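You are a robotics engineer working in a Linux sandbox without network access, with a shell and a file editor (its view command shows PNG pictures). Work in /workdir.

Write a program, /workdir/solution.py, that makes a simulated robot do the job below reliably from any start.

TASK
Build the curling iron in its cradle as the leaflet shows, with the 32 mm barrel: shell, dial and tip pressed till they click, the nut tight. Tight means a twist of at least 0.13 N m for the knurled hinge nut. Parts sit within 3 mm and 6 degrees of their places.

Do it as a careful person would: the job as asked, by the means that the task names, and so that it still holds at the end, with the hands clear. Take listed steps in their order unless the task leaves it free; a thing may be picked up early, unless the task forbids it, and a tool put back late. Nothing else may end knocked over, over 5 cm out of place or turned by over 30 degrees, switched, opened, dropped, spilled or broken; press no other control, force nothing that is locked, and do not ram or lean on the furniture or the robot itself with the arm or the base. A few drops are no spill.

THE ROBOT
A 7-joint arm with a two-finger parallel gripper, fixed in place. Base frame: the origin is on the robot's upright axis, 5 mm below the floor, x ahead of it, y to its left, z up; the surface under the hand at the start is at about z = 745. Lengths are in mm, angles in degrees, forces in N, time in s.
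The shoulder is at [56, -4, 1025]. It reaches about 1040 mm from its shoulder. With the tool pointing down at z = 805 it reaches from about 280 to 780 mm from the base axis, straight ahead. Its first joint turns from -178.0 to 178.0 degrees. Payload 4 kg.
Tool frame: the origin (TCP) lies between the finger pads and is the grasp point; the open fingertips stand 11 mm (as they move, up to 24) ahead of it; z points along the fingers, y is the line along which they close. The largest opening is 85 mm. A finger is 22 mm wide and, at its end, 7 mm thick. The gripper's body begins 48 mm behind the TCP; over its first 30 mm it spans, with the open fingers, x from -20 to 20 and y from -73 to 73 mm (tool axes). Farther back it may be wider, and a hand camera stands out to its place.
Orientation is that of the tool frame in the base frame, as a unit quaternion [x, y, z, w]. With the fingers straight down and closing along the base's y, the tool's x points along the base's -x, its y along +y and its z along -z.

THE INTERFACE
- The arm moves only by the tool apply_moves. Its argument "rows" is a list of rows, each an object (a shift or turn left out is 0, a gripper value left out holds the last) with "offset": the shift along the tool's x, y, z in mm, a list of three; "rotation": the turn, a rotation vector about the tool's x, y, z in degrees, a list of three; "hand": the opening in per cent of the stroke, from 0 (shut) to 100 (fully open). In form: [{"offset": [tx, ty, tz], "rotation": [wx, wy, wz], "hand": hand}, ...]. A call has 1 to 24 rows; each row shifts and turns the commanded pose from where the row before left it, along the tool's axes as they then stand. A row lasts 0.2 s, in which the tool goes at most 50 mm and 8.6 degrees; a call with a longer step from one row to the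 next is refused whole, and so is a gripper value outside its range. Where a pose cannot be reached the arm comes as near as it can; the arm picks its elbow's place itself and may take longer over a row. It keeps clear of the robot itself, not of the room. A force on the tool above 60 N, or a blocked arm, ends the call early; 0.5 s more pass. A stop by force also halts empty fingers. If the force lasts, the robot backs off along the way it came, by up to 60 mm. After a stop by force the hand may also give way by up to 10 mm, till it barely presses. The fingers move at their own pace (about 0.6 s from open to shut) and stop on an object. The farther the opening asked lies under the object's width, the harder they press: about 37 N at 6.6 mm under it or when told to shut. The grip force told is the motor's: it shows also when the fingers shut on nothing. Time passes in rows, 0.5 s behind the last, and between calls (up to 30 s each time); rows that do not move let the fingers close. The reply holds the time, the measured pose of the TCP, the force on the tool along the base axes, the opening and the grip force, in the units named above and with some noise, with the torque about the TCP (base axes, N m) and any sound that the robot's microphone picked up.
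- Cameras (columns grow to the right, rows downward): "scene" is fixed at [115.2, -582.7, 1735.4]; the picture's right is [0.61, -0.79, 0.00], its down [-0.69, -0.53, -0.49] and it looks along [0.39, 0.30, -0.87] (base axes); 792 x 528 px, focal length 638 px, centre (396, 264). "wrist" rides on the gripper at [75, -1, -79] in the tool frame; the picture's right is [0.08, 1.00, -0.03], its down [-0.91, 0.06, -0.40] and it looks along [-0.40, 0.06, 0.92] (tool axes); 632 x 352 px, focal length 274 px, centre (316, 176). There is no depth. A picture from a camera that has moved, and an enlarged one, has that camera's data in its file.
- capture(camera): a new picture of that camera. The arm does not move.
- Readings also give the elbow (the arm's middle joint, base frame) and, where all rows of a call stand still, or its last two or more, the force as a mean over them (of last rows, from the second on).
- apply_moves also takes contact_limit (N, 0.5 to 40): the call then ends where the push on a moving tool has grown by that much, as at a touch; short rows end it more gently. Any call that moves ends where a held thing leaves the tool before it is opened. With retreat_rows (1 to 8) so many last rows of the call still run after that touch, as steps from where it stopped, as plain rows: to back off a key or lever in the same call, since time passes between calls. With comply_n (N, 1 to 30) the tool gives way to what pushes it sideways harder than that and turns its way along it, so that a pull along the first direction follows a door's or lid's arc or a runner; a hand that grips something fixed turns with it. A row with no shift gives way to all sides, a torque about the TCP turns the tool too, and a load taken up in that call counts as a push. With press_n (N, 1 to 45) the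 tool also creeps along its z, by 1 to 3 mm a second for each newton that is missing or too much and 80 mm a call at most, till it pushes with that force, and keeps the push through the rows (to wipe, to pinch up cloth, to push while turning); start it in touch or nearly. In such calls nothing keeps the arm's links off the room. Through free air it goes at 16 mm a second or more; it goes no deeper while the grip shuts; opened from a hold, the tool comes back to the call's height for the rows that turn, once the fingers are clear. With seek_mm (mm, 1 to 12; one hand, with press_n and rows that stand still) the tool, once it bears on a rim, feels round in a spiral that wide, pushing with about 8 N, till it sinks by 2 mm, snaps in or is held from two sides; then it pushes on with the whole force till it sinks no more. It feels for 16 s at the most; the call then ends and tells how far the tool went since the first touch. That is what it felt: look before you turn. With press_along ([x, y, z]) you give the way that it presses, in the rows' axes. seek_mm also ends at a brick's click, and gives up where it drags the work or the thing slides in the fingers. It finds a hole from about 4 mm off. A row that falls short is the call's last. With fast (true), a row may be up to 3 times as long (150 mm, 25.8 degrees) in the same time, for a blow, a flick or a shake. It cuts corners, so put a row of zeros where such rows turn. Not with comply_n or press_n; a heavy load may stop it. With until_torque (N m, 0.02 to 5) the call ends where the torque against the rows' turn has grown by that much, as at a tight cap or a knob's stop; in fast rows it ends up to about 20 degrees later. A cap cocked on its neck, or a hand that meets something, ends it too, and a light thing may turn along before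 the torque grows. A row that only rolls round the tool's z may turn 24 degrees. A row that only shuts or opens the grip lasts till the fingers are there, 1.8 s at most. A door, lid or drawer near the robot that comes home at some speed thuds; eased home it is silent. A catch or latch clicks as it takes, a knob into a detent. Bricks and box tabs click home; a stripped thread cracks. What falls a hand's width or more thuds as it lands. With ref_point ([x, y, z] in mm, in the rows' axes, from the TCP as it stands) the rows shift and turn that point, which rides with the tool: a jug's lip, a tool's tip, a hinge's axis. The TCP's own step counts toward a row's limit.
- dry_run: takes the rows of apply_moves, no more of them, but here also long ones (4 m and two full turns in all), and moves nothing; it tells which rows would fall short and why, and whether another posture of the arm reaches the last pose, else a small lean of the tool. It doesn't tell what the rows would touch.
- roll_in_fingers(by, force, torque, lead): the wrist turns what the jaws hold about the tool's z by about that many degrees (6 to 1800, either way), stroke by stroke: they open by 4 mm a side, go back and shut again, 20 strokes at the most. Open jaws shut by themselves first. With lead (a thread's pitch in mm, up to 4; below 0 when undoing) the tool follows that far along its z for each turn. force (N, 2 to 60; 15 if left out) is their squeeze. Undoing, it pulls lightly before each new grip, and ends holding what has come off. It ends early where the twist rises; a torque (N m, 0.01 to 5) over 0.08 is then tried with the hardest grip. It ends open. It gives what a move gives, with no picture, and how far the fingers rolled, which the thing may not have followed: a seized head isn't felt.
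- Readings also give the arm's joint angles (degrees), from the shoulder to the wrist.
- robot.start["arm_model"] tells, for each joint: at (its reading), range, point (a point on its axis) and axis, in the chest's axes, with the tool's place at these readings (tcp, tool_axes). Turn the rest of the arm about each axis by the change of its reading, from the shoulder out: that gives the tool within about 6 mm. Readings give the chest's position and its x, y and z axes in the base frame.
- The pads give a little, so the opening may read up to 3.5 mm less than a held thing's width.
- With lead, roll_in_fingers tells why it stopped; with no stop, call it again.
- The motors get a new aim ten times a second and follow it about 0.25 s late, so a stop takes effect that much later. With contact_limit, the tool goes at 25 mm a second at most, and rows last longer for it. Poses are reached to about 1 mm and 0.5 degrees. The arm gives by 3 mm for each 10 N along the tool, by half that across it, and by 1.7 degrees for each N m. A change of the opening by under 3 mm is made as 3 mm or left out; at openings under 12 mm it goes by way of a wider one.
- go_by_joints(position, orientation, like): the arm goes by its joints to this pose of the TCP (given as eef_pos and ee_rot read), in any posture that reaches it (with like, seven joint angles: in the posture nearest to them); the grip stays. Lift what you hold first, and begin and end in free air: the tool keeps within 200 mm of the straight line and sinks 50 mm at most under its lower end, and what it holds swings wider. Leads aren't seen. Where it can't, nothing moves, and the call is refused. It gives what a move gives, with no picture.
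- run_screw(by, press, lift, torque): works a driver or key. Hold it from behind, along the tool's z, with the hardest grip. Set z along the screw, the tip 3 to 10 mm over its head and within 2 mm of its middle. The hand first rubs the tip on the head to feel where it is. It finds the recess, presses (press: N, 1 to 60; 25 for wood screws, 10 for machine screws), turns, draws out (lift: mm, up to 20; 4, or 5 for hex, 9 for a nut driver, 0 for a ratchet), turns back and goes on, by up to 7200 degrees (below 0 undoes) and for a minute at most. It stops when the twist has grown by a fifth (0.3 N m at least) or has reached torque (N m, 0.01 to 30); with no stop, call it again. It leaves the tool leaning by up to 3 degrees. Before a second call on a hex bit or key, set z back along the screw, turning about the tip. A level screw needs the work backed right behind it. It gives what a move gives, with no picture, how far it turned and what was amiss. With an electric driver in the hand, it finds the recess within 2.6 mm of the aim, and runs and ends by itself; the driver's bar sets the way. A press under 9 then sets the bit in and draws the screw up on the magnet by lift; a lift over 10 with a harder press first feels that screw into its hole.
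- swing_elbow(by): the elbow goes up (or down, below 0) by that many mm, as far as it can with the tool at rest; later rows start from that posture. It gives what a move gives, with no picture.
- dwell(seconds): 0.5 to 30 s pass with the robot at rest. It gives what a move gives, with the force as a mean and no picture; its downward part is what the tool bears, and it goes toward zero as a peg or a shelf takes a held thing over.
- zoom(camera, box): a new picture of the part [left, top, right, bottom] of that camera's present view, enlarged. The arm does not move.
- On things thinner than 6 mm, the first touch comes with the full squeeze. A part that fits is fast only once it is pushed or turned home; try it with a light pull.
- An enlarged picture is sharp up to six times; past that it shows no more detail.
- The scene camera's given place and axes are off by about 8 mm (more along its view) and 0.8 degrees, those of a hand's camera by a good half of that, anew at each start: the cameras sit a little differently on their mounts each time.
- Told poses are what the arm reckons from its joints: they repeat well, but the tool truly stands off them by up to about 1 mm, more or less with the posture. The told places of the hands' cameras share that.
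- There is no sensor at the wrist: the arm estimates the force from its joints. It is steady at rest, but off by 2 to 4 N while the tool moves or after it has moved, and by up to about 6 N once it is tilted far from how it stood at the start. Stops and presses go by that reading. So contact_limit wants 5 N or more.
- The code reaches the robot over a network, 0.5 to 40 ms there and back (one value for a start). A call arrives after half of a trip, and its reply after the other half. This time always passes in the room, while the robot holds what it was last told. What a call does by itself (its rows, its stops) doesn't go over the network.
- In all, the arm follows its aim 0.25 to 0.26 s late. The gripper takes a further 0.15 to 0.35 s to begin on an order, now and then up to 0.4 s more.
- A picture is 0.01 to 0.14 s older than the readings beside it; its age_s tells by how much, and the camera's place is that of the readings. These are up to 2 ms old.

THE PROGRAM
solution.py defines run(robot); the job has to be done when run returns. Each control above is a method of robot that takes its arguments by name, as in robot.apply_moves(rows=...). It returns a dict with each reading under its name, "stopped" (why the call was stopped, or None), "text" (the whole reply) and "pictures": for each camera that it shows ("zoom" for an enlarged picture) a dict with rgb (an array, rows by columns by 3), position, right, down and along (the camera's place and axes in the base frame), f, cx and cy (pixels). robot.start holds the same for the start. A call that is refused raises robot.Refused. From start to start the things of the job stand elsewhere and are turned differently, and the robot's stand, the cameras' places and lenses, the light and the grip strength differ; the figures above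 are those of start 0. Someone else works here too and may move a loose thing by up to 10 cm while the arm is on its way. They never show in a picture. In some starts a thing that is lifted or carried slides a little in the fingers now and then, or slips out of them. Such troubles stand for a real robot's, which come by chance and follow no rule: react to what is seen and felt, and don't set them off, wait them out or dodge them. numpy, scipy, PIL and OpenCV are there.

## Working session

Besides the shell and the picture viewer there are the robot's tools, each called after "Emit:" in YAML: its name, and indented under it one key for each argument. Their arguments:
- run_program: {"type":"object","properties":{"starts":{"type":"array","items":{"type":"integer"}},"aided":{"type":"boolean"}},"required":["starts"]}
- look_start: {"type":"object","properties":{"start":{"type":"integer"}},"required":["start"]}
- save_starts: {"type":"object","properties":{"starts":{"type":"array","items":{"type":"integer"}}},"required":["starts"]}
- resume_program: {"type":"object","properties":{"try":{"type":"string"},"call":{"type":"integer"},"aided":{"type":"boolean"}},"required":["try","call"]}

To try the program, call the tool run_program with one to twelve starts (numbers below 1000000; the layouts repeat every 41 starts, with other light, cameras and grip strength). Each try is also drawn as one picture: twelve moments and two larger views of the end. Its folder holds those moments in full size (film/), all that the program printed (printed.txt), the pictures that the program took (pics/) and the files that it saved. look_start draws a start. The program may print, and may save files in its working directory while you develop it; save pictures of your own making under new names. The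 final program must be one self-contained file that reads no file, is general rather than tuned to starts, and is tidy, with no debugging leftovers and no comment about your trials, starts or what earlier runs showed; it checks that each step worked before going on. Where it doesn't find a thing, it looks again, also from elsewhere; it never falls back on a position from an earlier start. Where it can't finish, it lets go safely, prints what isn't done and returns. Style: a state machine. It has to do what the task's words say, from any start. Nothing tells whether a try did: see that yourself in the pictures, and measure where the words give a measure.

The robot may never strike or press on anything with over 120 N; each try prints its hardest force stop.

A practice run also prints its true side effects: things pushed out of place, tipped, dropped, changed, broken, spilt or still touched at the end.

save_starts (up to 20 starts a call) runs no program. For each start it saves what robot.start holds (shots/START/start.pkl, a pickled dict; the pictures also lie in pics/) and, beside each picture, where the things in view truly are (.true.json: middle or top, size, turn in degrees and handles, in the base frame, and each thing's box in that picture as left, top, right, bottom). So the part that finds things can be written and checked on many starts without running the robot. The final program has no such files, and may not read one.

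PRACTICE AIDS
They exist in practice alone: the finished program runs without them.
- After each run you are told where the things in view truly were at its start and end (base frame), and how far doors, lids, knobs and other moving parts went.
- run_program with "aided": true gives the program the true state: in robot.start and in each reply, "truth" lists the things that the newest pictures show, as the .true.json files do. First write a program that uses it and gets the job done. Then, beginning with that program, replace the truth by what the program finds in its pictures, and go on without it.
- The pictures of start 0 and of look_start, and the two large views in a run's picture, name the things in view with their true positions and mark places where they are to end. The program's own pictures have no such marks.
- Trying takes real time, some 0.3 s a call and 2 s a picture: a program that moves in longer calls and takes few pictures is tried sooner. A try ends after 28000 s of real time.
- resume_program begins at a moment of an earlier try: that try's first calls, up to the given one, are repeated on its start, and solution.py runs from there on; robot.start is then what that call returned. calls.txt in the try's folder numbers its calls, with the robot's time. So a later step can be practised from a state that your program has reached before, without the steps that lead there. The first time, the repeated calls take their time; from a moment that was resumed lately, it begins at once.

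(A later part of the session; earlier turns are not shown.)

```bash
cd /workdir && cat src/head.py src/job.py | tail -c +29001; cat src/arm.py src/parts.py
```

```text
rolls in the fingers unfelt if its ring has caught on the stud, so look first."""
        self.sight_held()
        ring = apply(self.goal @ self.held, (0, 0, 0)) - self.seat(CLAMP)[:3, 3]
        if ring[2] > 2.8:
            self.arm.line(raised(self.arm.aim, 25), step=5)
            raise Trouble('the ring of the clamp missed the stud')
        self.arm.line(pose((self.missing + 2) * self.way) @ self.arm.aim, step=1.2, contact_limit=6)
        return self.release

    def screw(self):
        """Turn the nut till fresh grips with the full twist move it no farther; the pads may creep a little.

        The hand tends to ride up as it rolls, so it is set back onto the nut between the rounds.
        """
        arm, stalls = self.arm, 0
        height, stud = self.missing, (arm.pose @ self.held)[:2, 3]
        for _ in range(12):
            reply = arm.call('roll_in_fingers', by=540, force=20, torque=NUT_TORQUE, lead=1)
            arm.aim, height = arm.pose, max(.5, height - reply['fingers rolled'] / 360)
            if 'torque asked for' in (reply['stopped'] or ''):
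                stalls += (reply['fingers rolled'] < 10) + (reply['fingers rolled'] < 45)
            if stalls >= 2:
                break
            arm.open(self.grasp.opening)
            arm.line(down((*stud, self.goal[2, 3] + height), heading(arm.aim[:, 0])), step=2, contact_limit=8)
        else:
            self.faults.add(NUT)
        return self.release

    def let_go(self):
        arm = self.arm
        arm.line(arm.pose, step=3)
        arm.open(self.grasp.width + 8)
        self.bench.at[self.part], self.held = self.goal @ self.held, None
        arm.line(raised(arm.aim, 25), step=9)
        arm.line(raised(arm.aim, 35))

    def release(self):
        self.let_go()
        return self.check

    def check(self):
        """See that the part sits, or has clicked; if not, press it down from above.

        A loose part that won't sit is taken afresh. One that may be fast is left, as its host would come along.
        """
        part = self.part
        self.arm.shut()
        if part.fastening == 'press':
            for force in (30, 40):
                if not self.clicked:
                    self.press_down(part, force)
            done, fast = self.clicked, self.sight_built(part)[1]
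        else:
            done, fast = self.make_sit(part), part is NUT and NUT not in self.faults
            if part is BUTTON and not done:
                fast = self.sight_built(BUTTON, 2.5)[0]
        if not done and not fast:
            self.faults.discard(part)
            raise Trouble(f'the {part.name} does not sit as it should')
        if not done:
            self.faults.add(part)
        self.next_part()
        return self.set_dial if part is DIAL else self.inspect

    def set_dial(self):
        """A dial that slid in the fingers under the push has also turned; bring its pointer back into line."""
        arm, width = self.arm, DIAL.grips[0].width
        tool = self.bench.at[DIAL] @ down((0, 0, 5 + fingertips(width)), 180)
        turn = self.sight_pointer()
        for _ in range(3):
            if abs(turn) > 2:
                arm.open(width + 10)
                self.travel(raised(tool, 15))
                try:
                    if arm.line(tool, contact_limit=8):
                        arm.shut()
                        arm.follow(straight(arm.aim, arm.aim @ flat(yaw=np.clip(turn, -30, 30)), 1, 2))
                finally:
                    arm.open(width + 10)
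                arm.line(raised(tool, 40), step=9)
                turn = self.sight_pointer()
        if abs(turn) > 6:
            self.faults.add(DIAL)
        return self.inspect

    def inspect(self):
        """Before the shell is closed, and at the end, see that earlier parts have not shifted."""
        if not self.todo:
            self.faults |= {part for part in (UPPER, BARREL, CLAMP, TIP) if not self.sight_built(part)[0]}
            return self.level_swivel
        if self.part is UPPER:
            self.faults = {part for part in (BOARD, SWIVEL, *self.faults & {BUTTON}) if not self.make_sit(part)}
            self.bench.at[BOARD] = self.seat(BOARD)     # where the upper shell is going to hold it
        return self.approach

    def level_swivel(self):
        """The swivel tips toward its heavy boot as the iron is worked on, so it is set level last of all."""
        placed, flush = self.sight_built(SWIVEL)
        for _ in range(3):
            if not flush:
                self.prop_boot()
                placed, flush = self.sight_built(SWIVEL)
        if not placed:
            self.faults.add(SWIVEL)
        return self.finish

    def recover(self):
        """After trouble: put down what is held, and look afresh."""
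        arm = self.arm
        if arm.contorted:
            self.unwind()
        if self.held is not None:
            arm.rest()
            if arm.gap > self.grasp.width / 2:
                return self.set_down
            self.held, self.last_seen = None, arm.pose @ self.held
        if self.todo and self.part in SPARES and self.setbacks > 2:
            self.next_part()
        if self.setbacks >= PATIENCE or not self.todo:
            return self.finish
        if self.bench.outline is None:
            return self.find_cradle
        return self.approach

    def finish(self):
        """Draw back from the work. What is still held is first lowered till it rests."""
        arm = self.arm
        if self.held is not None:
            arm.line(raised(arm.aim, self.bench.table - arm.aim[2, 3]), step=4, contact_limit=7)
            self.goal = arm.pose
            self.let_go()
        radius, azimuth, _, spin, _, _ = arm.kinematics.polar(arm.aim)
        self.travel(arm.kinematics.from_polar((420, azimuth, self.bench.table + 300, np.clip(spin, -120, 120), 0, 0)))


def run(robot):
    Job(robot).run()

# ---------------------------------------------------------------- the arm

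class Trouble(Exception):
    """A step didn't go as it should."""


class Kinematics:
    """The arm's joints, to tell beforehand which poses it reaches with its elbow up."""

    def __init__(self, start):
        model = start['arm_model']
        chest = pose(start['chest position'], np.array(start['chest axes']).T)
        self.at, self.range = np.array(model['at']), np.array(model['range'])
        self.points = apply(chest, model['point'])
        self.axes = np.array(model['axis']) @ chest[:3, :3].T
        self.axes /= norm(self.axes)[:, None]
        self.tool = chest @ pose(model['tcp'], Rotation.from_matrix(np.array(model['tool_axes']).T).as_matrix())
        self.column = self.points[0] * (1, 1, 0)
        self.wrist = (self.tool[:3, 3] - self.points[5]) @ self.tool[:3, 2]

    def forward(self, joints):
        T, points, axes = np.eye(4), [], []
        for point, axis, turn in zip(self.points, self.axes, joints - self.at):
            points.append(apply(T, point))
            axes.append(T[:3, :3] @ axis)
            R = rot(axis * turn)
            T = T @ pose(point - R @ point, R)
        return T @ self.tool, np.array(points), np.array(axes)

    def joints(self, T):
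        """Joint angles for this pose, or None."""
        _, azimuth, _, spin, _, _ = self.polar(T)
        q, ease = np.array([azimuth, 35, 0, 70, 0, 75, spin]), np.array([1, 1, .2, 1, 1, 1, 1])
        for _ in range(40):
            F, points, axes = self.forward(q)
            error = np.r_[T[:3, 3] - F[:3, 3], 5 * rotvec(T[:3, :3] @ F[:3, :3].T)]
            if norm(error) < .2:
                return q
            J = np.vstack([np.cross(axes, F[:3, 3] - points).T, 286 * axes.T])
            step = ease * (J.T @ np.linalg.solve((J * ease) @ J.T + 25 * np.eye(6), error))
            q = q + np.degrees(step) * min(1, .4 / abs(step).max())
        return None

    def spare(self, joints):
        """By how much these angles are within the range that is comfortable to work in."""
        left = np.minimum(joints - self.range[:, 0], self.range[:, 1] - joints)
        return min(left.min() - 4, (left[6] - 20) / 4, (joints[3] - 22) / 3)

    def stretches_wrist(self, path, *ends):
        """Whether a leaning hand comes so near to in line with the forearm on this path, nearer than at these ends,
        that the wrist may flip over.
        """
        def least_bend(poses):
            postures = (self.joints(T) for T in poses if tilt(T) < 169)
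            return min((joints[5] for joints in postures if joints is not None), default=90)

        return least_bend(path) < min(15, least_bend(ends) - 2)

    def polar(self, T):
        """A pose as the wrist's radius and azimuth, the TCP's height, and the hand's spin and two leans."""
        wrist = T[:3, 3] - self.wrist * T[:3, 2] - self.column
        R = rot(-heading(wrist) * Z) @ T[:3, :3] @ rot(180 * X)
        lean = tipping(Z, R[:, 2])
        return np.array([norm(wrist[:2]), heading(wrist), T[2, 3], heading(rot(-lean) @ R[:, 0]), *lean[:2]])

    def from_polar(self, c):
        radius, azimuth, height, spin, *lean = c
        R = rot(azimuth * Z) @ rot((*lean, 0)) @ rot(spin * Z) @ rot(180 * X)
        position = self.column + radius * rot(azimuth * Z)[:, 0] + self.wrist * R[:, 2]
        return pose((*position[:2], height), R)

    def arc(self, A, B):
        """Poses from A to B, a row apart, round the robot's column and within the last joint's range."""
        a, b = self.polar(A), self.polar(B)
        radius, azimuth, height, spin, *lean = b - a
        way = norm([radius, np.radians(azimuth) * (max(a[0], b[0]) + 100), height]) + 5 * norm(lean)
        turn = abs(azimuth + spin) + norm(lean)
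        n = max(1, int(np.ceil(way / 44)), int(np.ceil(turn / 8)))
        return [self.from_polar(a + (b - a) * (i + 1) / n) for i in range(n)]


class Arm:
    """The robot's controls in the base frame. `aim` is the pose that the arm was last told."""

    def __init__(self, robot):
        self.robot, self.heard = robot, ''
        self._read(robot.start)
        self.aim = self.pose
        self.kinematics = Kinematics(robot.start)
        picture = robot.start['pictures']['wrist']
        self.lens = dict(picture, rgb=np.zeros_like(picture['rgb']))
        self.mount, self.camera_fix = inv(self.pose) @ camera_of(picture), np.eye(4)

    def _read(self, reply):
        self.reply, self.at_rest = reply, False
        self.pose = pose(reply['eef_pos'], Rotation.from_quat(reply['ee_rot']).as_matrix())

    def call(self, name, **arguments):
        reply = getattr(self.robot, name)(**arguments)
        if name not in ('capture', 'zoom'):
            self._read(reply)
            self.heard += reply['text']
        return reply

    def rest(self):
        if not self.at_rest:
            self.call('dwell', seconds=.6)
            self.at_rest = True

    @property
    def gap(self):
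        return self.reply['finger_gap']

    def follow(self, poses, **options):
        """Pass through these poses, a row each. Tells whether the arm came to the end without a touch."""
        for i in range(0, len(poses), 24):
            path = [self.aim, *poses[i:i + 24]]
            steps = [change(A, B) for A, B in zip(path, path[1:])]
            rows = [{'offset': d[:3].tolist(), 'rotation': d[3:].tolist()} for d in steps]
            reply = self.call('apply_moves', rows=rows, **options)
            if 'as much as was asked' in (reply['stopped'] or ''):
                self.aim = self._stopped_at(path)
                return False
            if reply['stopped'] or 'out of reach' in reply['text']:
                self.aim = self.pose
                raise Trouble(reply['stopped'] or 'out of reach')
            self.aim = path[-1]
        off = change(self.aim, self.pose)
        if 'contact_limit' not in options:
            self.aim = moved(self.aim, self.aim, off * (.5 if norm(off[:3]) < 1.2 else .9))
        return True

    def _stopped_at(self, path):
        """Where a stop leaves the aim: on a straight path, as far along it as the tool got."""
        start, way = path[0][:3, 3], path[-1][:3, 3] - path[0][:3, 3]
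        if norm(change(path[0], path[-1])[3:]) > 1 or norm(way) < .1:
            return self.pose
        return pose(start + way * ((self.pose[:3, 3] - start) @ way) / (way @ way), path[-1][:3, :3])

    def line(self, T, step=44, **options):
        return self.follow(straight(self.aim, T, step), **options)

    def settle(self, T, way):
        """Go to a pose, and take up what the readings show it to be off across the way."""
        for tolerance in (.25, .3, .35, .4, .5):
            self.line(T)
            if norm(np.cross(way, (T - self.pose)[:3, 3])) < tolerance:
                break

    def push(self, direction, force):
        """Push till the force is reached, and ease off there."""
        return not self.line(pose(direction * (12 + .6 * force)) @ self.aim, step=1.6, contact_limit=force)

    def climb(self, height):
        """Go straight up. With a joint at its end a row falls a little short and ends the call, so ask again."""
        for _ in range(9):
            try:
                return self.line(raised(self.aim, height - self.aim[2, 3]))
            except Trouble:
                if self.reply['stopped']:
                    raise
        return False

    @property
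    def contorted(self):
        """Whether a joint is at its end, or the wrist has flipped over, as it may where it is nearly stretched."""
        return 'out of reach' in self.reply['text'] or self.reply['joint angles'][5] < 0

    def raise_elbow(self):
        if abs(self.reply['joint angles'][2]) > 28:
            self.call('swing_elbow', by=300)

    def jump(self, T):
        """Go to a pose by the joints, into the posture with the elbow up."""
        self.call('go_by_joints', position=T[:3, 3].tolist(), like=self.kinematics.joints(T).tolist(),
                  orientation=Rotation.from_matrix(T[:3, :3]).as_quat().tolist())
        self.aim = T

    def open(self, gap):
        self.call('apply_moves', rows=[{'hand': min(100, gap / .85)}])

    def shut(self):
        self.open(0)

    def view(self, T):
        """The empty picture that the hand's camera would have at this pose of the tool."""
        camera = T @ self.mount
        axes = dict(zip(('right', 'down', 'along', 'position'), camera[:3].T))
        return Shot(dict(self.lens, **axes), self.camera_fix, [(hand_shape(round(self.gap)), T)])

    def shot(self, box=None):
        """A picture of the hand's camera, whole or of a box in it. Its data tell the tool's pose best."""
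        self.rest()
        if box is None:
            picture = self.call('capture', camera='wrist')['pictures']['wrist']
        else:
            picture = self.call('zoom', camera='wrist', box=[int(b) for b in box])['pictures']['zoom']
        self.pose = camera_of(picture) @ inv(self.mount)
        return Shot(picture, self.camera_fix, [(hand_shape(round(self.gap)), self.pose)])

    def shots(self, points, margin=6, most=3):
        """Enlarged pictures that together show these points, as far as they are in view."""
        view = self.view(self.pose)
        points = np.vstack([points + margin * k * axis for axis in (X, Y) for k in (-1, 1)])
        uv = view.project(points)
        uv = uv[(uv > -20).all(1) & (uv < view.size + 20).all(1)]
        if not len(uv):
            return []
        uv = np.clip(uv, 0, view.size)
        long_side = np.argmax(np.ptp(uv, axis=0) / view.size)
        count = int(np.clip(np.ceil(2.6 * np.ptp(uv[:, long_side]) / view.size[long_side]), 1, most))
        cuts = np.linspace(uv[:, long_side].min(), uv[:, long_side].max(), count + 1)
        shots = []
        for lo, hi in zip(cuts, cuts[1:]):
            part = uv[(uv[:, long_side] > lo - 8) & (uv[:, long_side] < hi + 8)]
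            if len(part):
                size = view.size * np.clip((np.ptp(part, axis=0) / view.size).max(), .2, 1)
                corner = np.clip((part.min(0) + part.max(0) - size) / 2, 0, view.size - size)
                shots.append(self.shot([*corner, *(corner + size)]))
        return shots


# ---------------------------------------------------------------- how each part is found, taken and put in

# A grip: where the fingertips go in the part's frame, the width there, and the headings that the camera may have.
Grip = namedtuple('Grip', 'point width yaws')
ALONG, ASLANT = (0, 180), (0, 180, 25, -25, 155, 205)
ANY = tuple(sorted(range(0, 360, 15), key=lambda yaw: abs((yaw + 90) % 180 - 90)))


@dataclass(eq=False)
class Thing:
    name: str
    shape: Shape
    colours: list = ()      # (colour, point) that it shows from above
    sure: float = .74       # the share of its edges that a close picture meets at least
    axis: tuple = (0, 0, 0)     # about which it is round
    flips: tuple = (0,)     # turns at which it looks much the same from afar
    faces: tuple = ()       # (roll, pitch) of the other ways in which it may lie
    margin: float = 0       # room to keep from it beyond the usual

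    def spins(self, T):
        """Whether it looks the same from all sides at this pose."""
        return abs(T[2, :3] @ self.axis) > .9

    @property
    def round(self):
        return self.spins(np.eye(4))

    def middle(self, T):
        """The level frame under the middle of the thing at this pose."""
        hull = self.shape.hull
        return flat(*apply(T, (hull.min(0) + hull.max(0)) / 2)[:2], apply(T, hull)[:, 2].min(), heading(T[:, 0]))

    def resting(self, R, up):
        """Its pose on the ground at the origin, tipped from the orientation R till this direction of it points up."""
        T = pose(R=rot(tipping(R @ up, Z)) @ R)
        return pose(-self.middle(T)[:3, 3]) @ T

    @cached_property
    def tumbled(self):
        """Its poses at the origin on its other faces."""
        return [self.resting(R, R[2]) for R in (rot(pitch * Y) @ rot(roll * X) for roll, pitch in self.faces)]

    def variants(self, T):
        """This pose, and the other ways in which the thing may lie at that place."""
        upright = T if tilt(T) < 20 else self.middle(T) @ self.resting(np.eye(3), Z)
        poses = [T] + [upright @ flat(yaw=yaw) for yaw in self.flips if yaw or upright is not T]
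        small = norm(self.shape.hull).max() < 50
        for face in self.tumbled:
            step = 360 if self.spins(face) else 30 if small else 180
            poses += [self.middle(T) @ flat(0, y, 0, yaw) @ face
                      for yaw in range(0, 360, step) for y in ((0,) if small else (-6, 6))]
        return poses


@dataclass(eq=False)
class Part(Thing):
    host: Thing = None      # what it goes onto
    seat: tuple = ()        # its place in the host's frame
    peg: Shape = None       # the piece of the host to aim by, where the rest is hidden
    play: tuple = ()        # how far the host may have shifted and turned since it was measured
    way: tuple = (0, 0, -1)     # the direction in which it goes to its seat
    entry: float = 12       # this far short of the seat it is still clear of everything
    rest: float = 0         # this far short of the seat the fastening takes over
    snug: float = 5         # this far short of the seat it may begin to need a firmer push
    fastening: str = 'release'
    forces: tuple = (15, 35)    # the pushes that are tried till it sits or clicks
    top: tuple = ()         # where the shut fingers may press it down
    slack: float = 0        # by how much to turn it where it doesn't go in
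    sag: tuple = (0, 0)     # how far it may roll and pitch in the fingers
    grips: tuple = ()       # grips with which it can be put in
    handles: tuple = ()     # further grips, only to bring it to a better place
    waist: tuple = ()       # the middle and the thickness at which a long part is taken when it lies on its side
    swings: tuple = ((40, 75), (35, 75), (50, 80), (30, 80), (55, 75), (20, 75))    # (lean, turn) to set it upright


def spots(colour, a, b, n):
    return [(colour, p) for p in np.linspace(a, b, n)]


def cross(colour, radius, z):
    return spots(colour, (-radius, 0, z), (radius, 0, z), 2) + spots(colour, (0, -radius, z), (0, radius, z), 2)


def barrel_looks(radius, collar):
    return barrel_shape(radius), (spots(BRASS, (-135, -8, 1.7 * radius), (-30, 8, 1.7 * radius), 5)
                                  + spots(collar, (-18.5, -7, 2 * radius), (-18.5, 7, 2 * radius), 5))


SHIFT = (1.5, 1.5, 0, 0, 0, 0)
CRADLE = Thing('cradle', cradle_shape(), spots(GREY, (-160, -25, 8), (190, -25, 8), 6))
LEAFLET = Thing('leaflet', leaflet_shape(), margin=10, colours=(
    spots(BLACK, (120, -68, 50), (180, -68, 50), 4) + spots(BLACK, (-30, -66, 55), (15, -72, 43), 4)))
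COLUMN = Thing('robot', Shape().lathe((0, 0, 0), Z, [(0, 75), (400, 75)]), margin=10)
THIN_BARREL, THICK_BARREL = SPARES = [
    Part(f'{size} mm barrel', *barrel_looks(size / 2, collar),
         handles=[Grip((-60, 0, 5), size, ALONG), Grip((3, 0, 14), 21.8, ALONG), Grip((-110, 0, 5), size, ALONG)])
    for size, collar in ((25, BLUE), (38, GREEN))]

LOWER = Part('lower shell', lower_shell_shape(), spots(BLACK, (-95, 0, 8), (80, 0, 8), 8),
             flips=ALONG, faces=((90, 0), (-90, 0), (180, 10)),
             host=CRADLE, seat=(84.5, 0, 16.8), entry=17, rest=1, top=(0, 0, 8.35), slack=.2, sag=(0, .5),
             grips=[Grip((x, 0, 3), 36, ALONG) for x in (-8, -25, 10, -42)],
             handles=[Grip((-102.35, 0, 20), 6, ANY), Grip((35, 0, 3), 36, ALONG)],
             waist=((-8, 0, 8.5), 17), swings=[(0, 45)])
BARREL = Part('32 mm barrel', *barrel_looks(16, RED), faces=[(roll, 0) for roll in (60, -60, 115, -115, 180)],
              host=LOWER, seat=(-102.05, 0, .4), entry=48, top=(-30, 0, 32.5), slack=.9, sag=(0, .5),
              grips=[Grip((3, 0, 14), 21.8, (180,))], handles=[Grip((-60, 0, 5), 32, ALONG)],
              waist=((-60, 0, 16.5), 32), swings=[(20, 42)])
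BOARD = Part('board', board_shape(),
             spots(GREEN, (-42, 0, 2), (42, 0, 2), 2) + spots(BLUE, (-30, -5, 16), (-30, 5, 16), 2)
             + [(BLACK, (2, 0, 18))], faces=((100, 0), (-100, 0)),
             host=LOWER, seat=(-.5, 0, 8.35), entry=13, top=(1.6, 0, 18.8), slack=.4, sag=(0, .5),
             grips=[Grip((1.6, 0, 10.5), 17.4, ALONG)], handles=[Grip((-29.6, 0, 21), 6, ANY)],
             waist=((1.6, 0, 9.4), 18.8), swings=[(0, 45)])
SWIVEL = Part('swivel', swivel_shape(), spots(GREY, (-5, 0, 17), (35, 0, 17), 4),
              flips=(0, 90, 180, 270), faces=((90, 6), (0, -90)),
              host=LOWER, seat=(69.3, 0, 8.35), entry=13, top=(-6, 0, 17.6), slack=.9, forces=(6, 6),
              grips=[Grip((0, 0, 10.2), 23.1, ALONG)],
              handles=[Grip((0, 0, 3), 23.1, ASLANT), Grip((33, 0, 2), 17, ASLANT),
                       Grip((15.3, 0, 3), 51.3, (90, 270))])
BUTTON = Part('button', button_shape(), spots(RED, (0, 0, 6), (0, 0, 18), 2),
              axis=(0, 0, 1), faces=((101.5, 0), (180, 0)),
              host=BOARD, seat=(30.5, 0, 12.1), play=(.8, .8, 0, 0, 0, .3),
              entry=11, rest=7, fastening='twist', top=(0, 0, 19), forces=(15,),
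              grips=[Grip((0, 0, 8), 11.8, ANY)])
UPPER = Part('upper shell', upper_shell_shape(), spots(BLACK, (-75, 9, 16), (75, 9, 16), 8),
             flips=ALONG, faces=((90, 0), (-90, 0), (180, 0)),
             host=LOWER, seat=(0, 0, 17.4), slack=.2,
             entry=31, snug=7.6, rest=1.6, fastening='press', top=(2, 0, 17), forces=(12, 20, 30, 40),
             grips=[Grip((x, 0, 2.5), 35.6, ALONG) for x in (0, -15, 15, -30)],
             handles=[Grip((0, 0, 2.5), 35.6, (15, -15, 165, 195, 30, -30, 150, 210))],
             waist=((0, 0, 8.5), 17), swings=[(0, 45)])
DIAL = Part('dial', dial_shape(), cross(GREY, 7, 12), axis=(0, 0, 1), faces=((90, 0), (180, 0)),
            host=BOARD, seat=(-29.6, 0, 26.3), peg=dial_shaft(Shape(.7)), play=SHIFT,
            entry=13, rest=3, fastening='press', top=(0, 0, 14), forces=(12, 20, 30, 40),
            grips=[Grip((0, 0, 2.5), 21.5, ANY)])
CLAMP = Part('clamp', clamp_shape(),
             spots(BLACK, (90, -44, 14), (175, -44, 14), 6) + spots(BRASS, (-130, 14, 14), (-30, 14, 14), 3), sure=.7,
             host=LOWER, seat=(-102.35, 0, 13), peg=stud(Shape(.7)), play=SHIFT,
             entry=34, rest=14, fastening='lay', sag=(.5, .5),
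             grips=[Grip((62, -44, 2), 5.4, (180,))],
             handles=[Grip((62, -44, 2), 5.4, (0,)), Grip((100, -44, 2), 17, ALONG)],
             waist=((100, -44, 8.5), 17), swings=[(20, 42)])
NUT = Part('nut', nut_shape(), cross(BRASS, 7, 12), axis=(0, 0, 1), faces=((90, 0), (180, 0)),
           host=LOWER, seat=(-102.35, 0, 38.6), peg=stud(Shape(.7)), play=SHIFT,
           entry=14, rest=7, fastening='screw',
           grips=[Grip((0, 0, 4.5), 21.5, ANY)])
TIP = Part('tip', tip_shape(), cross(BLACK, 8, 20), sure=.72,
           axis=(1, 0, 0), flips=tuple(range(0, 360, 45)), faces=((0, 90), (0, -90)),
           host=BARREL, seat=(-156.2, 0, .75), play=(.8, .5, 0, 0, 0, 2.5), way=(1, 0, 0),
           entry=14, rest=3, fastening='press', forces=(10, 15, 20, 25),
           grips=[Grip((0, 0, 6), 31.5, (0,))],
           handles=[Grip((0, 0, 6), 31.5, (180,)), Grip((0, 0, 6), 25.8, (90, 270))])

STEPS = [LOWER, BARREL, BOARD, SWIVEL, BUTTON, UPPER, DIAL, CLAMP, NUT, TIP]
PLAINEST_FIRST = [BARREL, THICK_BARREL, THIN_BARREL, BOARD, CLAMP, LOWER, UPPER, BUTTON, NUT, TIP, DIAL, SWIVEL]
```

Emit:
run_program:
  starts: [40,81,110,111,112,114,115,116,117,118,119,120]

```text
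start 40: the program ran to its end; ended at 1445 s after 1506 calls; force stops 0; side effects: none; picture: runs/078_start40/film.png
truly, at the start (base frame, mm): lower handle shell middle [583.0, -443.0, 767.0], turned -110.0 degrees; medium barrel middle [618.0, 234.0, 759.0], turned 75.0 degrees; control board middle [405.0, -441.0, 760.0], turned 135.0 degrees; cord swivel middle [357.0, -311.0, 751.0], turned -102.0 degrees; power button middle [383.0, 86.0, 752.0], turned 54.0 degrees; iron clamp middle [548.0, -163.0, 757.0], turned -145.0 degrees; upper handle shell middle [693.0, -426.0, 751.0], turned -67.0 degrees; heat dial middle [357.0, -93.0, 749.0], turned -144.0 degrees; knurled hinge nut middle [460.0, -295.0, 749.0], turned 17.0 degrees; cool tip middle [463.0, 364.0, 758.0], turned 162.0 degrees
truly, at the end (base frame, mm): lower handle shell middle [479.0, 45.0, 767.0], turned -108.0 degrees; medium barrel middle [618.0, 234.0, 759.0], turned 75.0 degrees; control board middle [405.0, -441.0, 760.0], turned 135.0 degrees; cord swivel middle [357.0, -311.0, 751.0], turned -102.0 degrees; power button middle [383.0, 86.0, 752.0], turned 54.0 degrees; iron clamp middle [553.0, -189.0, 757.0], turned -164.0 degrees; upper handle shell middle [693.0, -426.0, 751.0], turned -67.0 degrees; heat dial middle [357.0, -93.0, 749.0], turned -144.0 degrees; knurled hinge nut middle [460.0, -295.0, 749.0], turned 17.0 degrees; cool tip middle [463.0, 364.0, 758.0], turned 162.0 degrees; thin barrel middle [529.0, 321.0, 757.0], turned 47.0 degrees; thick barrel middle [729.0, 264.0, 762.0], turned 104.0 degrees
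insert: the lower shell does not go in
insert: the lower shell does not go in
insert: the lower shell does not go in
insert: the lower shell does not go in
insert: the lower shell does not go in
insert: the lower shell does not go in
insert: the lower shell does not go in
Not done: lower shell, 32 mm barrel, board, swivel, button, upper shell, dial, clamp, nut, tip.

start 81: the program ran to its end; ended at 1412 s after 1456 calls; force stops 0; side effects: none; picture: runs/078_start81/film.png
truly, at the start (base frame, mm): lower handle shell middle [583.0, -443.0, 767.0], turned -110.0 degrees; medium barrel middle [618.0, 234.0, 759.0], turned 75.0 degrees; control board middle [405.0, -441.0, 760.0], turned 135.0 degrees; cord swivel middle [357.0, -311.0, 751.0], turned -102.0 degrees; power button middle [383.0, 86.0, 752.0], turned 54.0 degrees; iron clamp middle [548.0, -164.0, 757.0], turned -145.0 degrees; upper handle shell middle [692.0, -426.0, 751.0], turned -67.0 degrees; heat dial middle [357.0, -93.0, 749.0], turned -144.0 degrees; knurled hinge nut middle [460.0, -295.0, 749.0], turned 17.0 degrees; cool tip middle [464.0, 364.0, 758.0], turned 162.0 degrees; thin barrel middle [530.0, 321.0, 757.0], turned 47.0 degrees; thick barrel middle [729.0, 264.0, 762.0], turned 104.0 degrees
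truly, at the end (base frame, mm): lower handle shell middle [478.0, 45.0, 767.0], turned -107.0 degrees; medium barrel middle [618.0, 234.0, 759.0], turned 75.0 degrees; control board middle [405.0, -441.0, 760.0], turned 135.0 degrees; cord swivel middle [357.0, -311.0, 751.0], turned -102.0 degrees; power button middle [383.0, 86.0, 752.0], turned 54.0 degrees; iron clamp middle [550.0, -162.0, 757.0], turned -138.0 degrees; upper handle shell middle [692.0, -426.0, 751.0], turned -67.0 degrees; heat dial middle [357.0, -93.0, 749.0], turned -144.0 degrees; knurled hinge nut middle [460.0, -295.0, 749.0], turned 17.0 degrees; cool tip middle [464.0, 364.0, 758.0], turned 162.0 degrees; thin barrel middle [530.0, 321.0, 757.0], turned 47.0 degrees; thick barrel middle [729.0, 264.0, 762.0], turned 104.0 degrees
insert: the lower shell does not go in
insert: the lower shell does not go in
insert: the lower shell does not go in
insert: the lower shell does not go in
insert: the lower shell does not go in
insert: the lower shell does not go in
insert: the lower shell does not go in
Not done: lower shell, 32 mm barrel, board, swivel, button, upper shell, dial, clamp, nut, tip.

start 110: the program ran to its end; ended at 1050 s after 715 calls; force stops 0; side effects: none; picture: runs/078_start110/film.png
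truly, at the start (base frame, mm): lower handle shell middle [601.0, -553.0, 758.0], turned -139.0 degrees; medium barrel middle [697.0, 151.0, 750.0], turned 92.0 degrees; control board middle [425.0, -391.0, 752.0], turned -20.0 degrees; cord swivel middle [435.0, -508.0, 743.0], turned -117.0 degrees; power button middle [590.0, -19.0, 743.0], turned 159.0 degrees; iron clamp middle [465.0, -155.0, 747.0], turned 111.0 degrees; upper handle shell middle [367.0, -511.0, 742.0], turned -87.0 degrees; heat dial middle [495.0, 47.0, 741.0], turned -6.0 degrees; knurled hinge nut middle [663.0, -445.0, 741.0], turned -64.0 degrees; cool tip middle [565.0, 144.0, 749.0], turned -167.0 degrees
truly, at the end (base frame, mm): lower handle shell middle [645.0, -277.0, 775.0], turned -103.0 degrees; medium barrel middle [677.0, -137.0, 768.0], turned -143.0 degrees; cord swivel middle [624.0, -374.0, 767.0], turned -103.0 degrees; power button middle [637.0, -320.0, 780.0], turned -123.0 degrees; iron clamp middle [643.0, -209.0, 777.0], turned -103.0 degrees; upper handle shell middle [642.0, -291.0, 776.0], turned -103.0 degrees; heat dial middle [650.0, -262.0, 792.0], turned -102.0 degrees; knurled hinge nut middle [665.0, -191.0, 797.0], turned 17.0 degrees; cool tip middle [699.0, -39.0, 768.0], turned 176.0 degrees
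take: the fingers did not get hold of the nut
The curling iron is built.

start 111: the program ran to its end; ended at 1106 s after 782 calls; force stops 0; side effects: none; picture: runs/078_start111/film.png
truly, at the start (base frame, mm): lower handle shell middle [168.0, -808.0, 768.0], turned 127.0 degrees; medium barrel middle [700.0, -170.0, 760.0], turned 50.0 degrees; control board middle [526.0, -541.0, 761.0], turned 35.0 degrees; cord swivel middle [13.0, -722.0, 752.0], turned -178.0 degrees; power button middle [83.0, -571.0, 753.0], turned -47.0 degrees; iron clamp middle [373.0, -338.0, 757.0], turned 83.0 degrees; upper handle shell middle [205.0, -528.0, 752.0], turned -71.0 degrees; heat dial middle [765.0, 3.0, 750.0], turned -102.0 degrees; knurled hinge nut middle [537.0, -241.0, 750.0], turned -67.0 degrees; cool tip middle [624.0, -42.0, 759.0], turned 134.0 degrees
truly, at the end (base frame, mm): lower handle shell middle [434.0, -485.0, 785.0], turned -137.0 degrees; medium barrel middle [539.0, -387.0, 778.0], turned -106.0 degrees; cord swivel middle [361.0, -552.0, 777.0], turned -137.0 degrees; power button middle [403.0, -515.0, 790.0], turned -3.0 degrees; iron clamp middle [471.0, -428.0, 787.0], turned -138.0 degrees; upper handle shell middle [423.0, -494.0, 786.0], turned -137.0 degrees; heat dial middle [446.0, -473.0, 802.0], turned -137.0 degrees; cool tip middle [612.0, -319.0, 777.0], turned -54.0 degrees
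approach: the board is no longer where it was
The curling iron is built.

start 112: the program ran to its end; ended at 1021 s after 714 calls; force stops 0; side effects: none; picture: runs/078_start112/film.png
truly, at the start (base frame, mm): lower handle shell middle [367.0, -751.0, 758.0], turned -94.0 degrees; medium barrel middle [659.0, -58.0, 750.0], turned 53.0 degrees; control board middle [186.0, -574.0, 751.0], turned -114.0 degrees; cord swivel middle [126.0, -446.0, 742.0], turned -39.0 degrees; power button middle [454.0, -30.0, 743.0], turned 85.0 degrees; iron clamp middle [262.0, -306.0, 747.0], turned 65.0 degrees; upper handle shell middle [254.0, -597.0, 742.0], turned -118.0 degrees; heat dial middle [510.0, -154.0, 740.0], turned -60.0 degrees; knurled hinge nut middle [420.0, -549.0, 740.0], turned -117.0 degrees; cool tip middle [510.0, 87.0, 749.0], turned 132.0 degrees; leaflet middle [672.0, -417.0, 866.0], turned -120.0 degrees
truly, at the end (base frame, mm): lower handle shell middle [407.0, -394.0, 775.0], turned -130.0 degrees; medium barrel middle [499.0, -283.0, 768.0], turned -135.0 degrees; cord swivel middle [344.0, -470.0, 767.0], turned -130.0 degrees; power button middle [380.0, -428.0, 780.0], turned 136.0 degrees; iron clamp middle [437.0, -332.0, 777.0], turned -130.0 degrees; upper handle shell middle [398.0, -405.0, 776.0], turned -130.0 degrees; heat dial middle [418.0, -381.0, 792.0], turned -130.0 degrees; knurled hinge nut middle [463.0, -326.0, 796.0], turned 115.0 degrees
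The curling iron is built.

start 114: the program ran to its end; ended at 998 s after 727 calls; force stops 0; side effects: none; picture: runs/078_start114/film.png
truly, at the start (base frame, mm): lower handle shell middle [522.0, -416.0, 758.0], turned -157.0 degrees; medium barrel middle [575.0, 182.0, 750.0], turned 74.0 degrees; control board middle [354.0, -61.0, 751.0], turned 72.0 degrees; cord swivel middle [327.0, -340.0, 742.0], turned -146.0 degrees; power button middle [357.0, -450.0, 743.0], turned 47.0 degrees; iron clamp middle [404.0, -122.0, 747.0], turned -96.0 degrees; upper handle shell middle [349.0, -499.0, 742.0], turned 163.0 degrees; heat dial middle [444.0, 100.0, 741.0], turned -173.0 degrees; knurled hinge nut middle [472.0, -68.0, 741.0], turned -166.0 degrees; cool tip middle [466.0, 312.0, 749.0], turned -170.0 degrees
truly, at the end (base frame, mm): lower handle shell middle [555.0, -189.0, 775.0], turned -101.0 degrees; medium barrel middle [583.0, -47.0, 768.0], turned -112.0 degrees; cord swivel middle [537.0, -285.0, 767.0], turned -101.0 degrees; iron clamp middle [552.0, -120.0, 777.0], turned -101.0 degrees; upper handle shell middle [553.0, -202.0, 776.0], turned -101.0 degrees; heat dial middle [559.0, -173.0, 792.0], turned -101.0 degrees; knurled hinge nut middle [572.0, -102.0, 796.0], turned -85.0 degrees; cool tip middle [601.0, 51.0, 768.0], turned 178.0 degrees
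The curling iron is built.

start 115: the program ran to its end; ended at 1132 s after 790 calls; force stops 0; side effects: none; picture: runs/078_start115/film.png
truly, at the start (base frame, mm): lower handle shell middle [128.0, -842.0, 770.0], turned 9.0 degrees; medium barrel middle [551.0, -299.0, 762.0], turned 39.0 degrees; control board middle [-10.0, -558.0, 763.0], turned 13.0 degrees; cord swivel middle [122.0, -372.0, 754.0], turned 49.0 degrees; power button middle [34.0, -696.0, 755.0], turned 78.0 degrees; iron clamp middle [185.0, -398.0, 759.0], turned -130.0 degrees; upper handle shell middle [72.0, -785.0, 754.0], turned -170.0 degrees; heat dial middle [309.0, -410.0, 752.0], turned -8.0 degrees; knurled hinge nut middle [317.0, -256.0, 752.0], turned -9.0 degrees; cool tip middle [511.0, -159.0, 761.0], turned 155.0 degrees
truly, at the end (base frame, mm): lower handle shell middle [246.0, -573.0, 787.0], turned -144.0 degrees; medium barrel middle [363.0, -489.0, 780.0], turned 131.0 degrees; cord swivel middle [166.0, -631.0, 779.0], turned -144.0 degrees; power button middle [211.0, -600.0, 792.0], turned 116.0 degrees; iron clamp middle [290.0, -521.0, 789.0], turned -144.0 degrees; upper handle shell middle [235.0, -582.0, 788.0], turned -144.0 degrees; heat dial middle [260.0, -564.0, 804.0], turned -143.0 degrees; knurled hinge nut middle [318.0, -522.0, 808.0], turned 29.0 degrees; cool tip middle [444.0, -431.0, 779.0], turned -57.0 degrees
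take: the fingers did not get hold of the upper shell
The curling iron is built.

start 116: the program ran to its end; ended at 3309 s after 2248 calls; force stops 0; side effects: none; picture: runs/078_start116/film.png
truly, at the start (base frame, mm): lower handle shell middle [730.0, -551.0, 768.0], turned -170.0 degrees; medium barrel middle [508.0, 182.0, 760.0], turned 81.0 degrees; control board middle [320.0, -536.0, 761.0], turned 78.0 degrees; cord swivel middle [277.0, -460.0, 752.0], turned 126.0 degrees; power button middle [327.0, 110.0, 753.0], turned -16.0 degrees; iron clamp middle [352.0, -137.0, 757.0], turned 76.0 degrees; upper handle shell middle [508.0, -513.0, 752.0], turned -63.0 degrees; heat dial middle [414.0, -422.0, 750.0], turned -156.0 degrees; knurled hinge nut middle [457.0, 360.0, 750.0], turned -37.0 degrees; cool tip middle [320.0, 305.0, 759.0], turned -136.0 degrees; leaflet middle [718.0, -265.0, 876.0], turned -92.0 degrees
truly, at the end (base frame, mm): lower handle shell middle [348.0, -259.0, 756.0], turned -102.0 degrees; medium barrel middle [508.0, 182.0, 760.0], turned 81.0 degrees; control board middle [320.0, -536.0, 761.0], turned 78.0 degrees; cord swivel middle [277.0, -460.0, 752.0], turned 126.0 degrees; power button middle [327.0, 110.0, 753.0], turned -16.0 degrees; iron clamp middle [352.0, -137.0, 757.0], turned 76.0 degrees; upper handle shell middle [508.0, -513.0, 752.0], turned -63.0 degrees; heat dial middle [414.0, -422.0, 750.0], turned -156.0 degrees; knurled hinge nut middle [457.0, 360.0, 750.0], turned -37.0 degrees; cool tip middle [320.0, 305.0, 759.0], turned -136.0 degrees; leaflet middle [718.0, -265.0, 876.0], turned -92.0 degrees
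carry: stopped in row 9: the held thing left the tool; the commanded pose is now the measured one
approach: the lower shell is no longer where it was
approach: the lower shell is no longer where it was
look_on_work: the lower shell is not in sight
look_on_work: the lower shell is not in sight
look_on_work: the lower shell is not in sight
look_on_work: the lower shell is not in sight
look_on_work: the lower shell is not in sight
look_on_work: the lower shell is not in sight
look_on_work: the lower shell is not in sight
Not done: lower shell, 32 mm barrel, board, swivel, button, upper shell, dial, clamp, nut, tip.

start 117: the program ran to its end; ended at 1006 s after 721 calls; force stops 0; side effects: none; picture: runs/078_start117/film.png
truly, at the start (base frame, mm): lower handle shell middle [457.0, -657.0, 761.0], turned 137.0 degrees; medium barrel middle [522.0, 110.0, 753.0], turned 65.0 degrees; control board middle [543.0, -336.0, 754.0], turned 88.0 degrees; cord swivel middle [211.0, -523.0, 745.0], turned 40.0 degrees; power button middle [434.0, 292.0, 746.0], turned 121.0 degrees; iron clamp middle [288.0, -243.0, 749.0], turned -98.0 degrees; upper handle shell middle [303.0, -626.0, 745.0], turned -128.0 degrees; heat dial middle [314.0, 34.0, 743.0], turned 164.0 degrees; knurled hinge nut middle [531.0, -428.0, 743.0], turned 117.0 degrees; cool tip middle [501.0, 278.0, 752.0], turned -158.0 degrees
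truly, at the end (base frame, mm): lower handle shell middle [467.0, -273.0, 778.0], turned -104.0 degrees; medium barrel middle [501.0, -133.0, 770.0], turned 167.0 degrees; cord swivel middle [444.0, -369.0, 770.0], turned -104.0 degrees; iron clamp middle [467.0, -204.0, 780.0], turned -104.0 degrees; upper handle shell middle [464.0, -287.0, 779.0], turned -104.0 degrees; heat dial middle [471.0, -257.0, 794.0], turned -103.0 degrees; knurled hinge nut middle [488.0, -187.0, 799.0], turned -166.0 degrees; cool tip middle [524.0, -36.0, 770.0], turned -14.0 degrees; leaflet middle [729.0, -290.0, 869.0], turned -100.0 degrees
The curling iron is built.

start 118: the program ran to its end; ended at 1060 s after 765 calls; force stops 0; side effects: none; picture: runs/078_start118/film.png
truly, at the start (base frame, mm): lower handle shell middle [352.0, -708.0, 762.0], turned 10.0 degrees; medium barrel middle [621.0, -70.0, 754.0], turned 43.0 degrees; control board middle [186.0, -422.0, 755.0], turned -52.0 degrees; cord swivel middle [101.0, -531.0, 746.0], turned 135.0 degrees; power button middle [82.0, -456.0, 747.0], turned -115.0 degrees; iron clamp middle [366.0, -204.0, 751.0], turned 66.0 degrees; upper handle shell middle [178.0, -613.0, 746.0], turned -13.0 degrees; heat dial middle [681.0, 157.0, 744.0], turned -34.0 degrees; knurled hinge nut middle [515.0, -143.0, 744.0], turned 92.0 degrees; cool tip middle [525.0, 96.0, 753.0], turned 153.0 degrees
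truly, at the end (base frame, mm): lower handle shell middle [415.0, -384.0, 779.0], turned -132.0 degrees; medium barrel middle [510.0, -276.0, 772.0], turned -135.0 degrees; cord swivel middle [350.0, -457.0, 771.0], turned -132.0 degrees; iron clamp middle [447.0, -323.0, 781.0], turned -131.0 degrees; upper handle shell middle [406.0, -394.0, 780.0], turned -132.0 degrees; heat dial middle [426.0, -372.0, 796.0], turned -132.0 degrees; knurled hinge nut middle [473.0, -318.0, 800.0], turned 15.0 degrees; cool tip middle [575.0, -200.0, 771.0], turned 149.0 degrees
take: the clamp does not lie in the fingers as it should
The curling iron is built.

start 119: the program ran to its end; ended at 1090 s after 814 calls; force stops 0; side effects: none; picture: runs/078_start119/film.png
truly, at the start (base frame, mm): lower handle shell middle [417.0, -613.0, 768.0], turned -106.0 degrees; medium barrel middle [525.0, 152.0, 760.0], turned 73.0 degrees; control board middle [319.0, -489.0, 761.0], turned -89.0 degrees; cord swivel middle [208.0, -433.0, 752.0], turned 135.0 degrees; power button middle [202.0, -562.0, 753.0], turned -179.0 degrees; iron clamp middle [338.0, -173.0, 757.0], turned -88.0 degrees; upper handle shell middle [525.0, -583.0, 752.0], turned -86.0 degrees; heat dial middle [381.0, 161.0, 751.0], turned -122.0 degrees; knurled hinge nut middle [305.0, -20.0, 751.0], turned -154.0 degrees; cool tip middle [363.0, 261.0, 759.0], turned -134.0 degrees
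truly, at the end (base frame, mm): lower handle shell middle [465.0, -295.0, 785.0], turned -103.0 degrees; medium barrel middle [497.0, -155.0, 778.0], turned 177.0 degrees; cord swivel middle [444.0, -392.0, 777.0], turned -103.0 degrees; iron clamp middle [463.0, -226.0, 787.0], turned -103.0 degrees; upper handle shell middle [462.0, -309.0, 786.0], turned -103.0 degrees; heat dial middle [468.0, -280.0, 802.0], turned -102.0 degrees; knurled hinge nut middle [484.0, -209.0, 806.0], turned -73.0 degrees; cool tip middle [519.0, -58.0, 778.0], turned -178.0 degrees
approach: the upper shell is no longer where it was
The curling iron is built.

start 120: the program ran to its end; ended at 1291 s after 978 calls; force stops 0; side effects: none; picture: runs/078_start120/film.png
truly, at the start (base frame, mm): lower handle shell middle [270.0, -718.0, 755.0], turned 130.0 degrees; medium barrel middle [707.0, -180.0, 747.0], turned 31.0 degrees; control board middle [131.0, -566.0, 748.0], turned 85.0 degrees; cord swivel middle [51.0, -523.0, 739.0], turned 37.0 degrees; power button middle [562.0, -305.0, 740.0], turned 71.0 degrees; iron clamp middle [263.0, -376.0, 744.0], turned -138.0 degrees; upper handle shell middle [0.0, -701.0, 739.0], turned -89.0 degrees; heat dial middle [325.0, -660.0, 737.0], turned -103.0 degrees; knurled hinge nut middle [503.0, -148.0, 737.0], turned -26.0 degrees; cool tip middle [616.0, -40.0, 746.0], turned 175.0 degrees; thin barrel middle [648.0, -136.0, 745.0], turned 23.0 degrees; thick barrel middle [723.0, -341.0, 749.0], turned 31.0 degrees
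truly, at the end (base frame, mm): lower handle shell middle [395.0, -513.0, 772.0], turned -139.0 degrees; medium barrel middle [503.0, -419.0, 764.0], turned 175.0 degrees; cord swivel middle [320.0, -579.0, 764.0], turned -139.0 degrees; power button middle [362.0, -543.0, 776.0], turned 83.0 degrees; iron clamp middle [433.0, -457.0, 774.0], turned -139.0 degrees; upper handle shell middle [384.0, -523.0, 773.0], turned -139.0 degrees; heat dial middle [407.0, -504.0, 789.0], turned -139.0 degrees; knurled hinge nut middle [461.0, -456.0, 793.0], turned 13.0 degrees; cool tip middle [577.0, -353.0, 764.0], turned -114.0 degrees
approach: the lower shell is no longer where it was
insert: the board does not go in
The curling iron is built.
```

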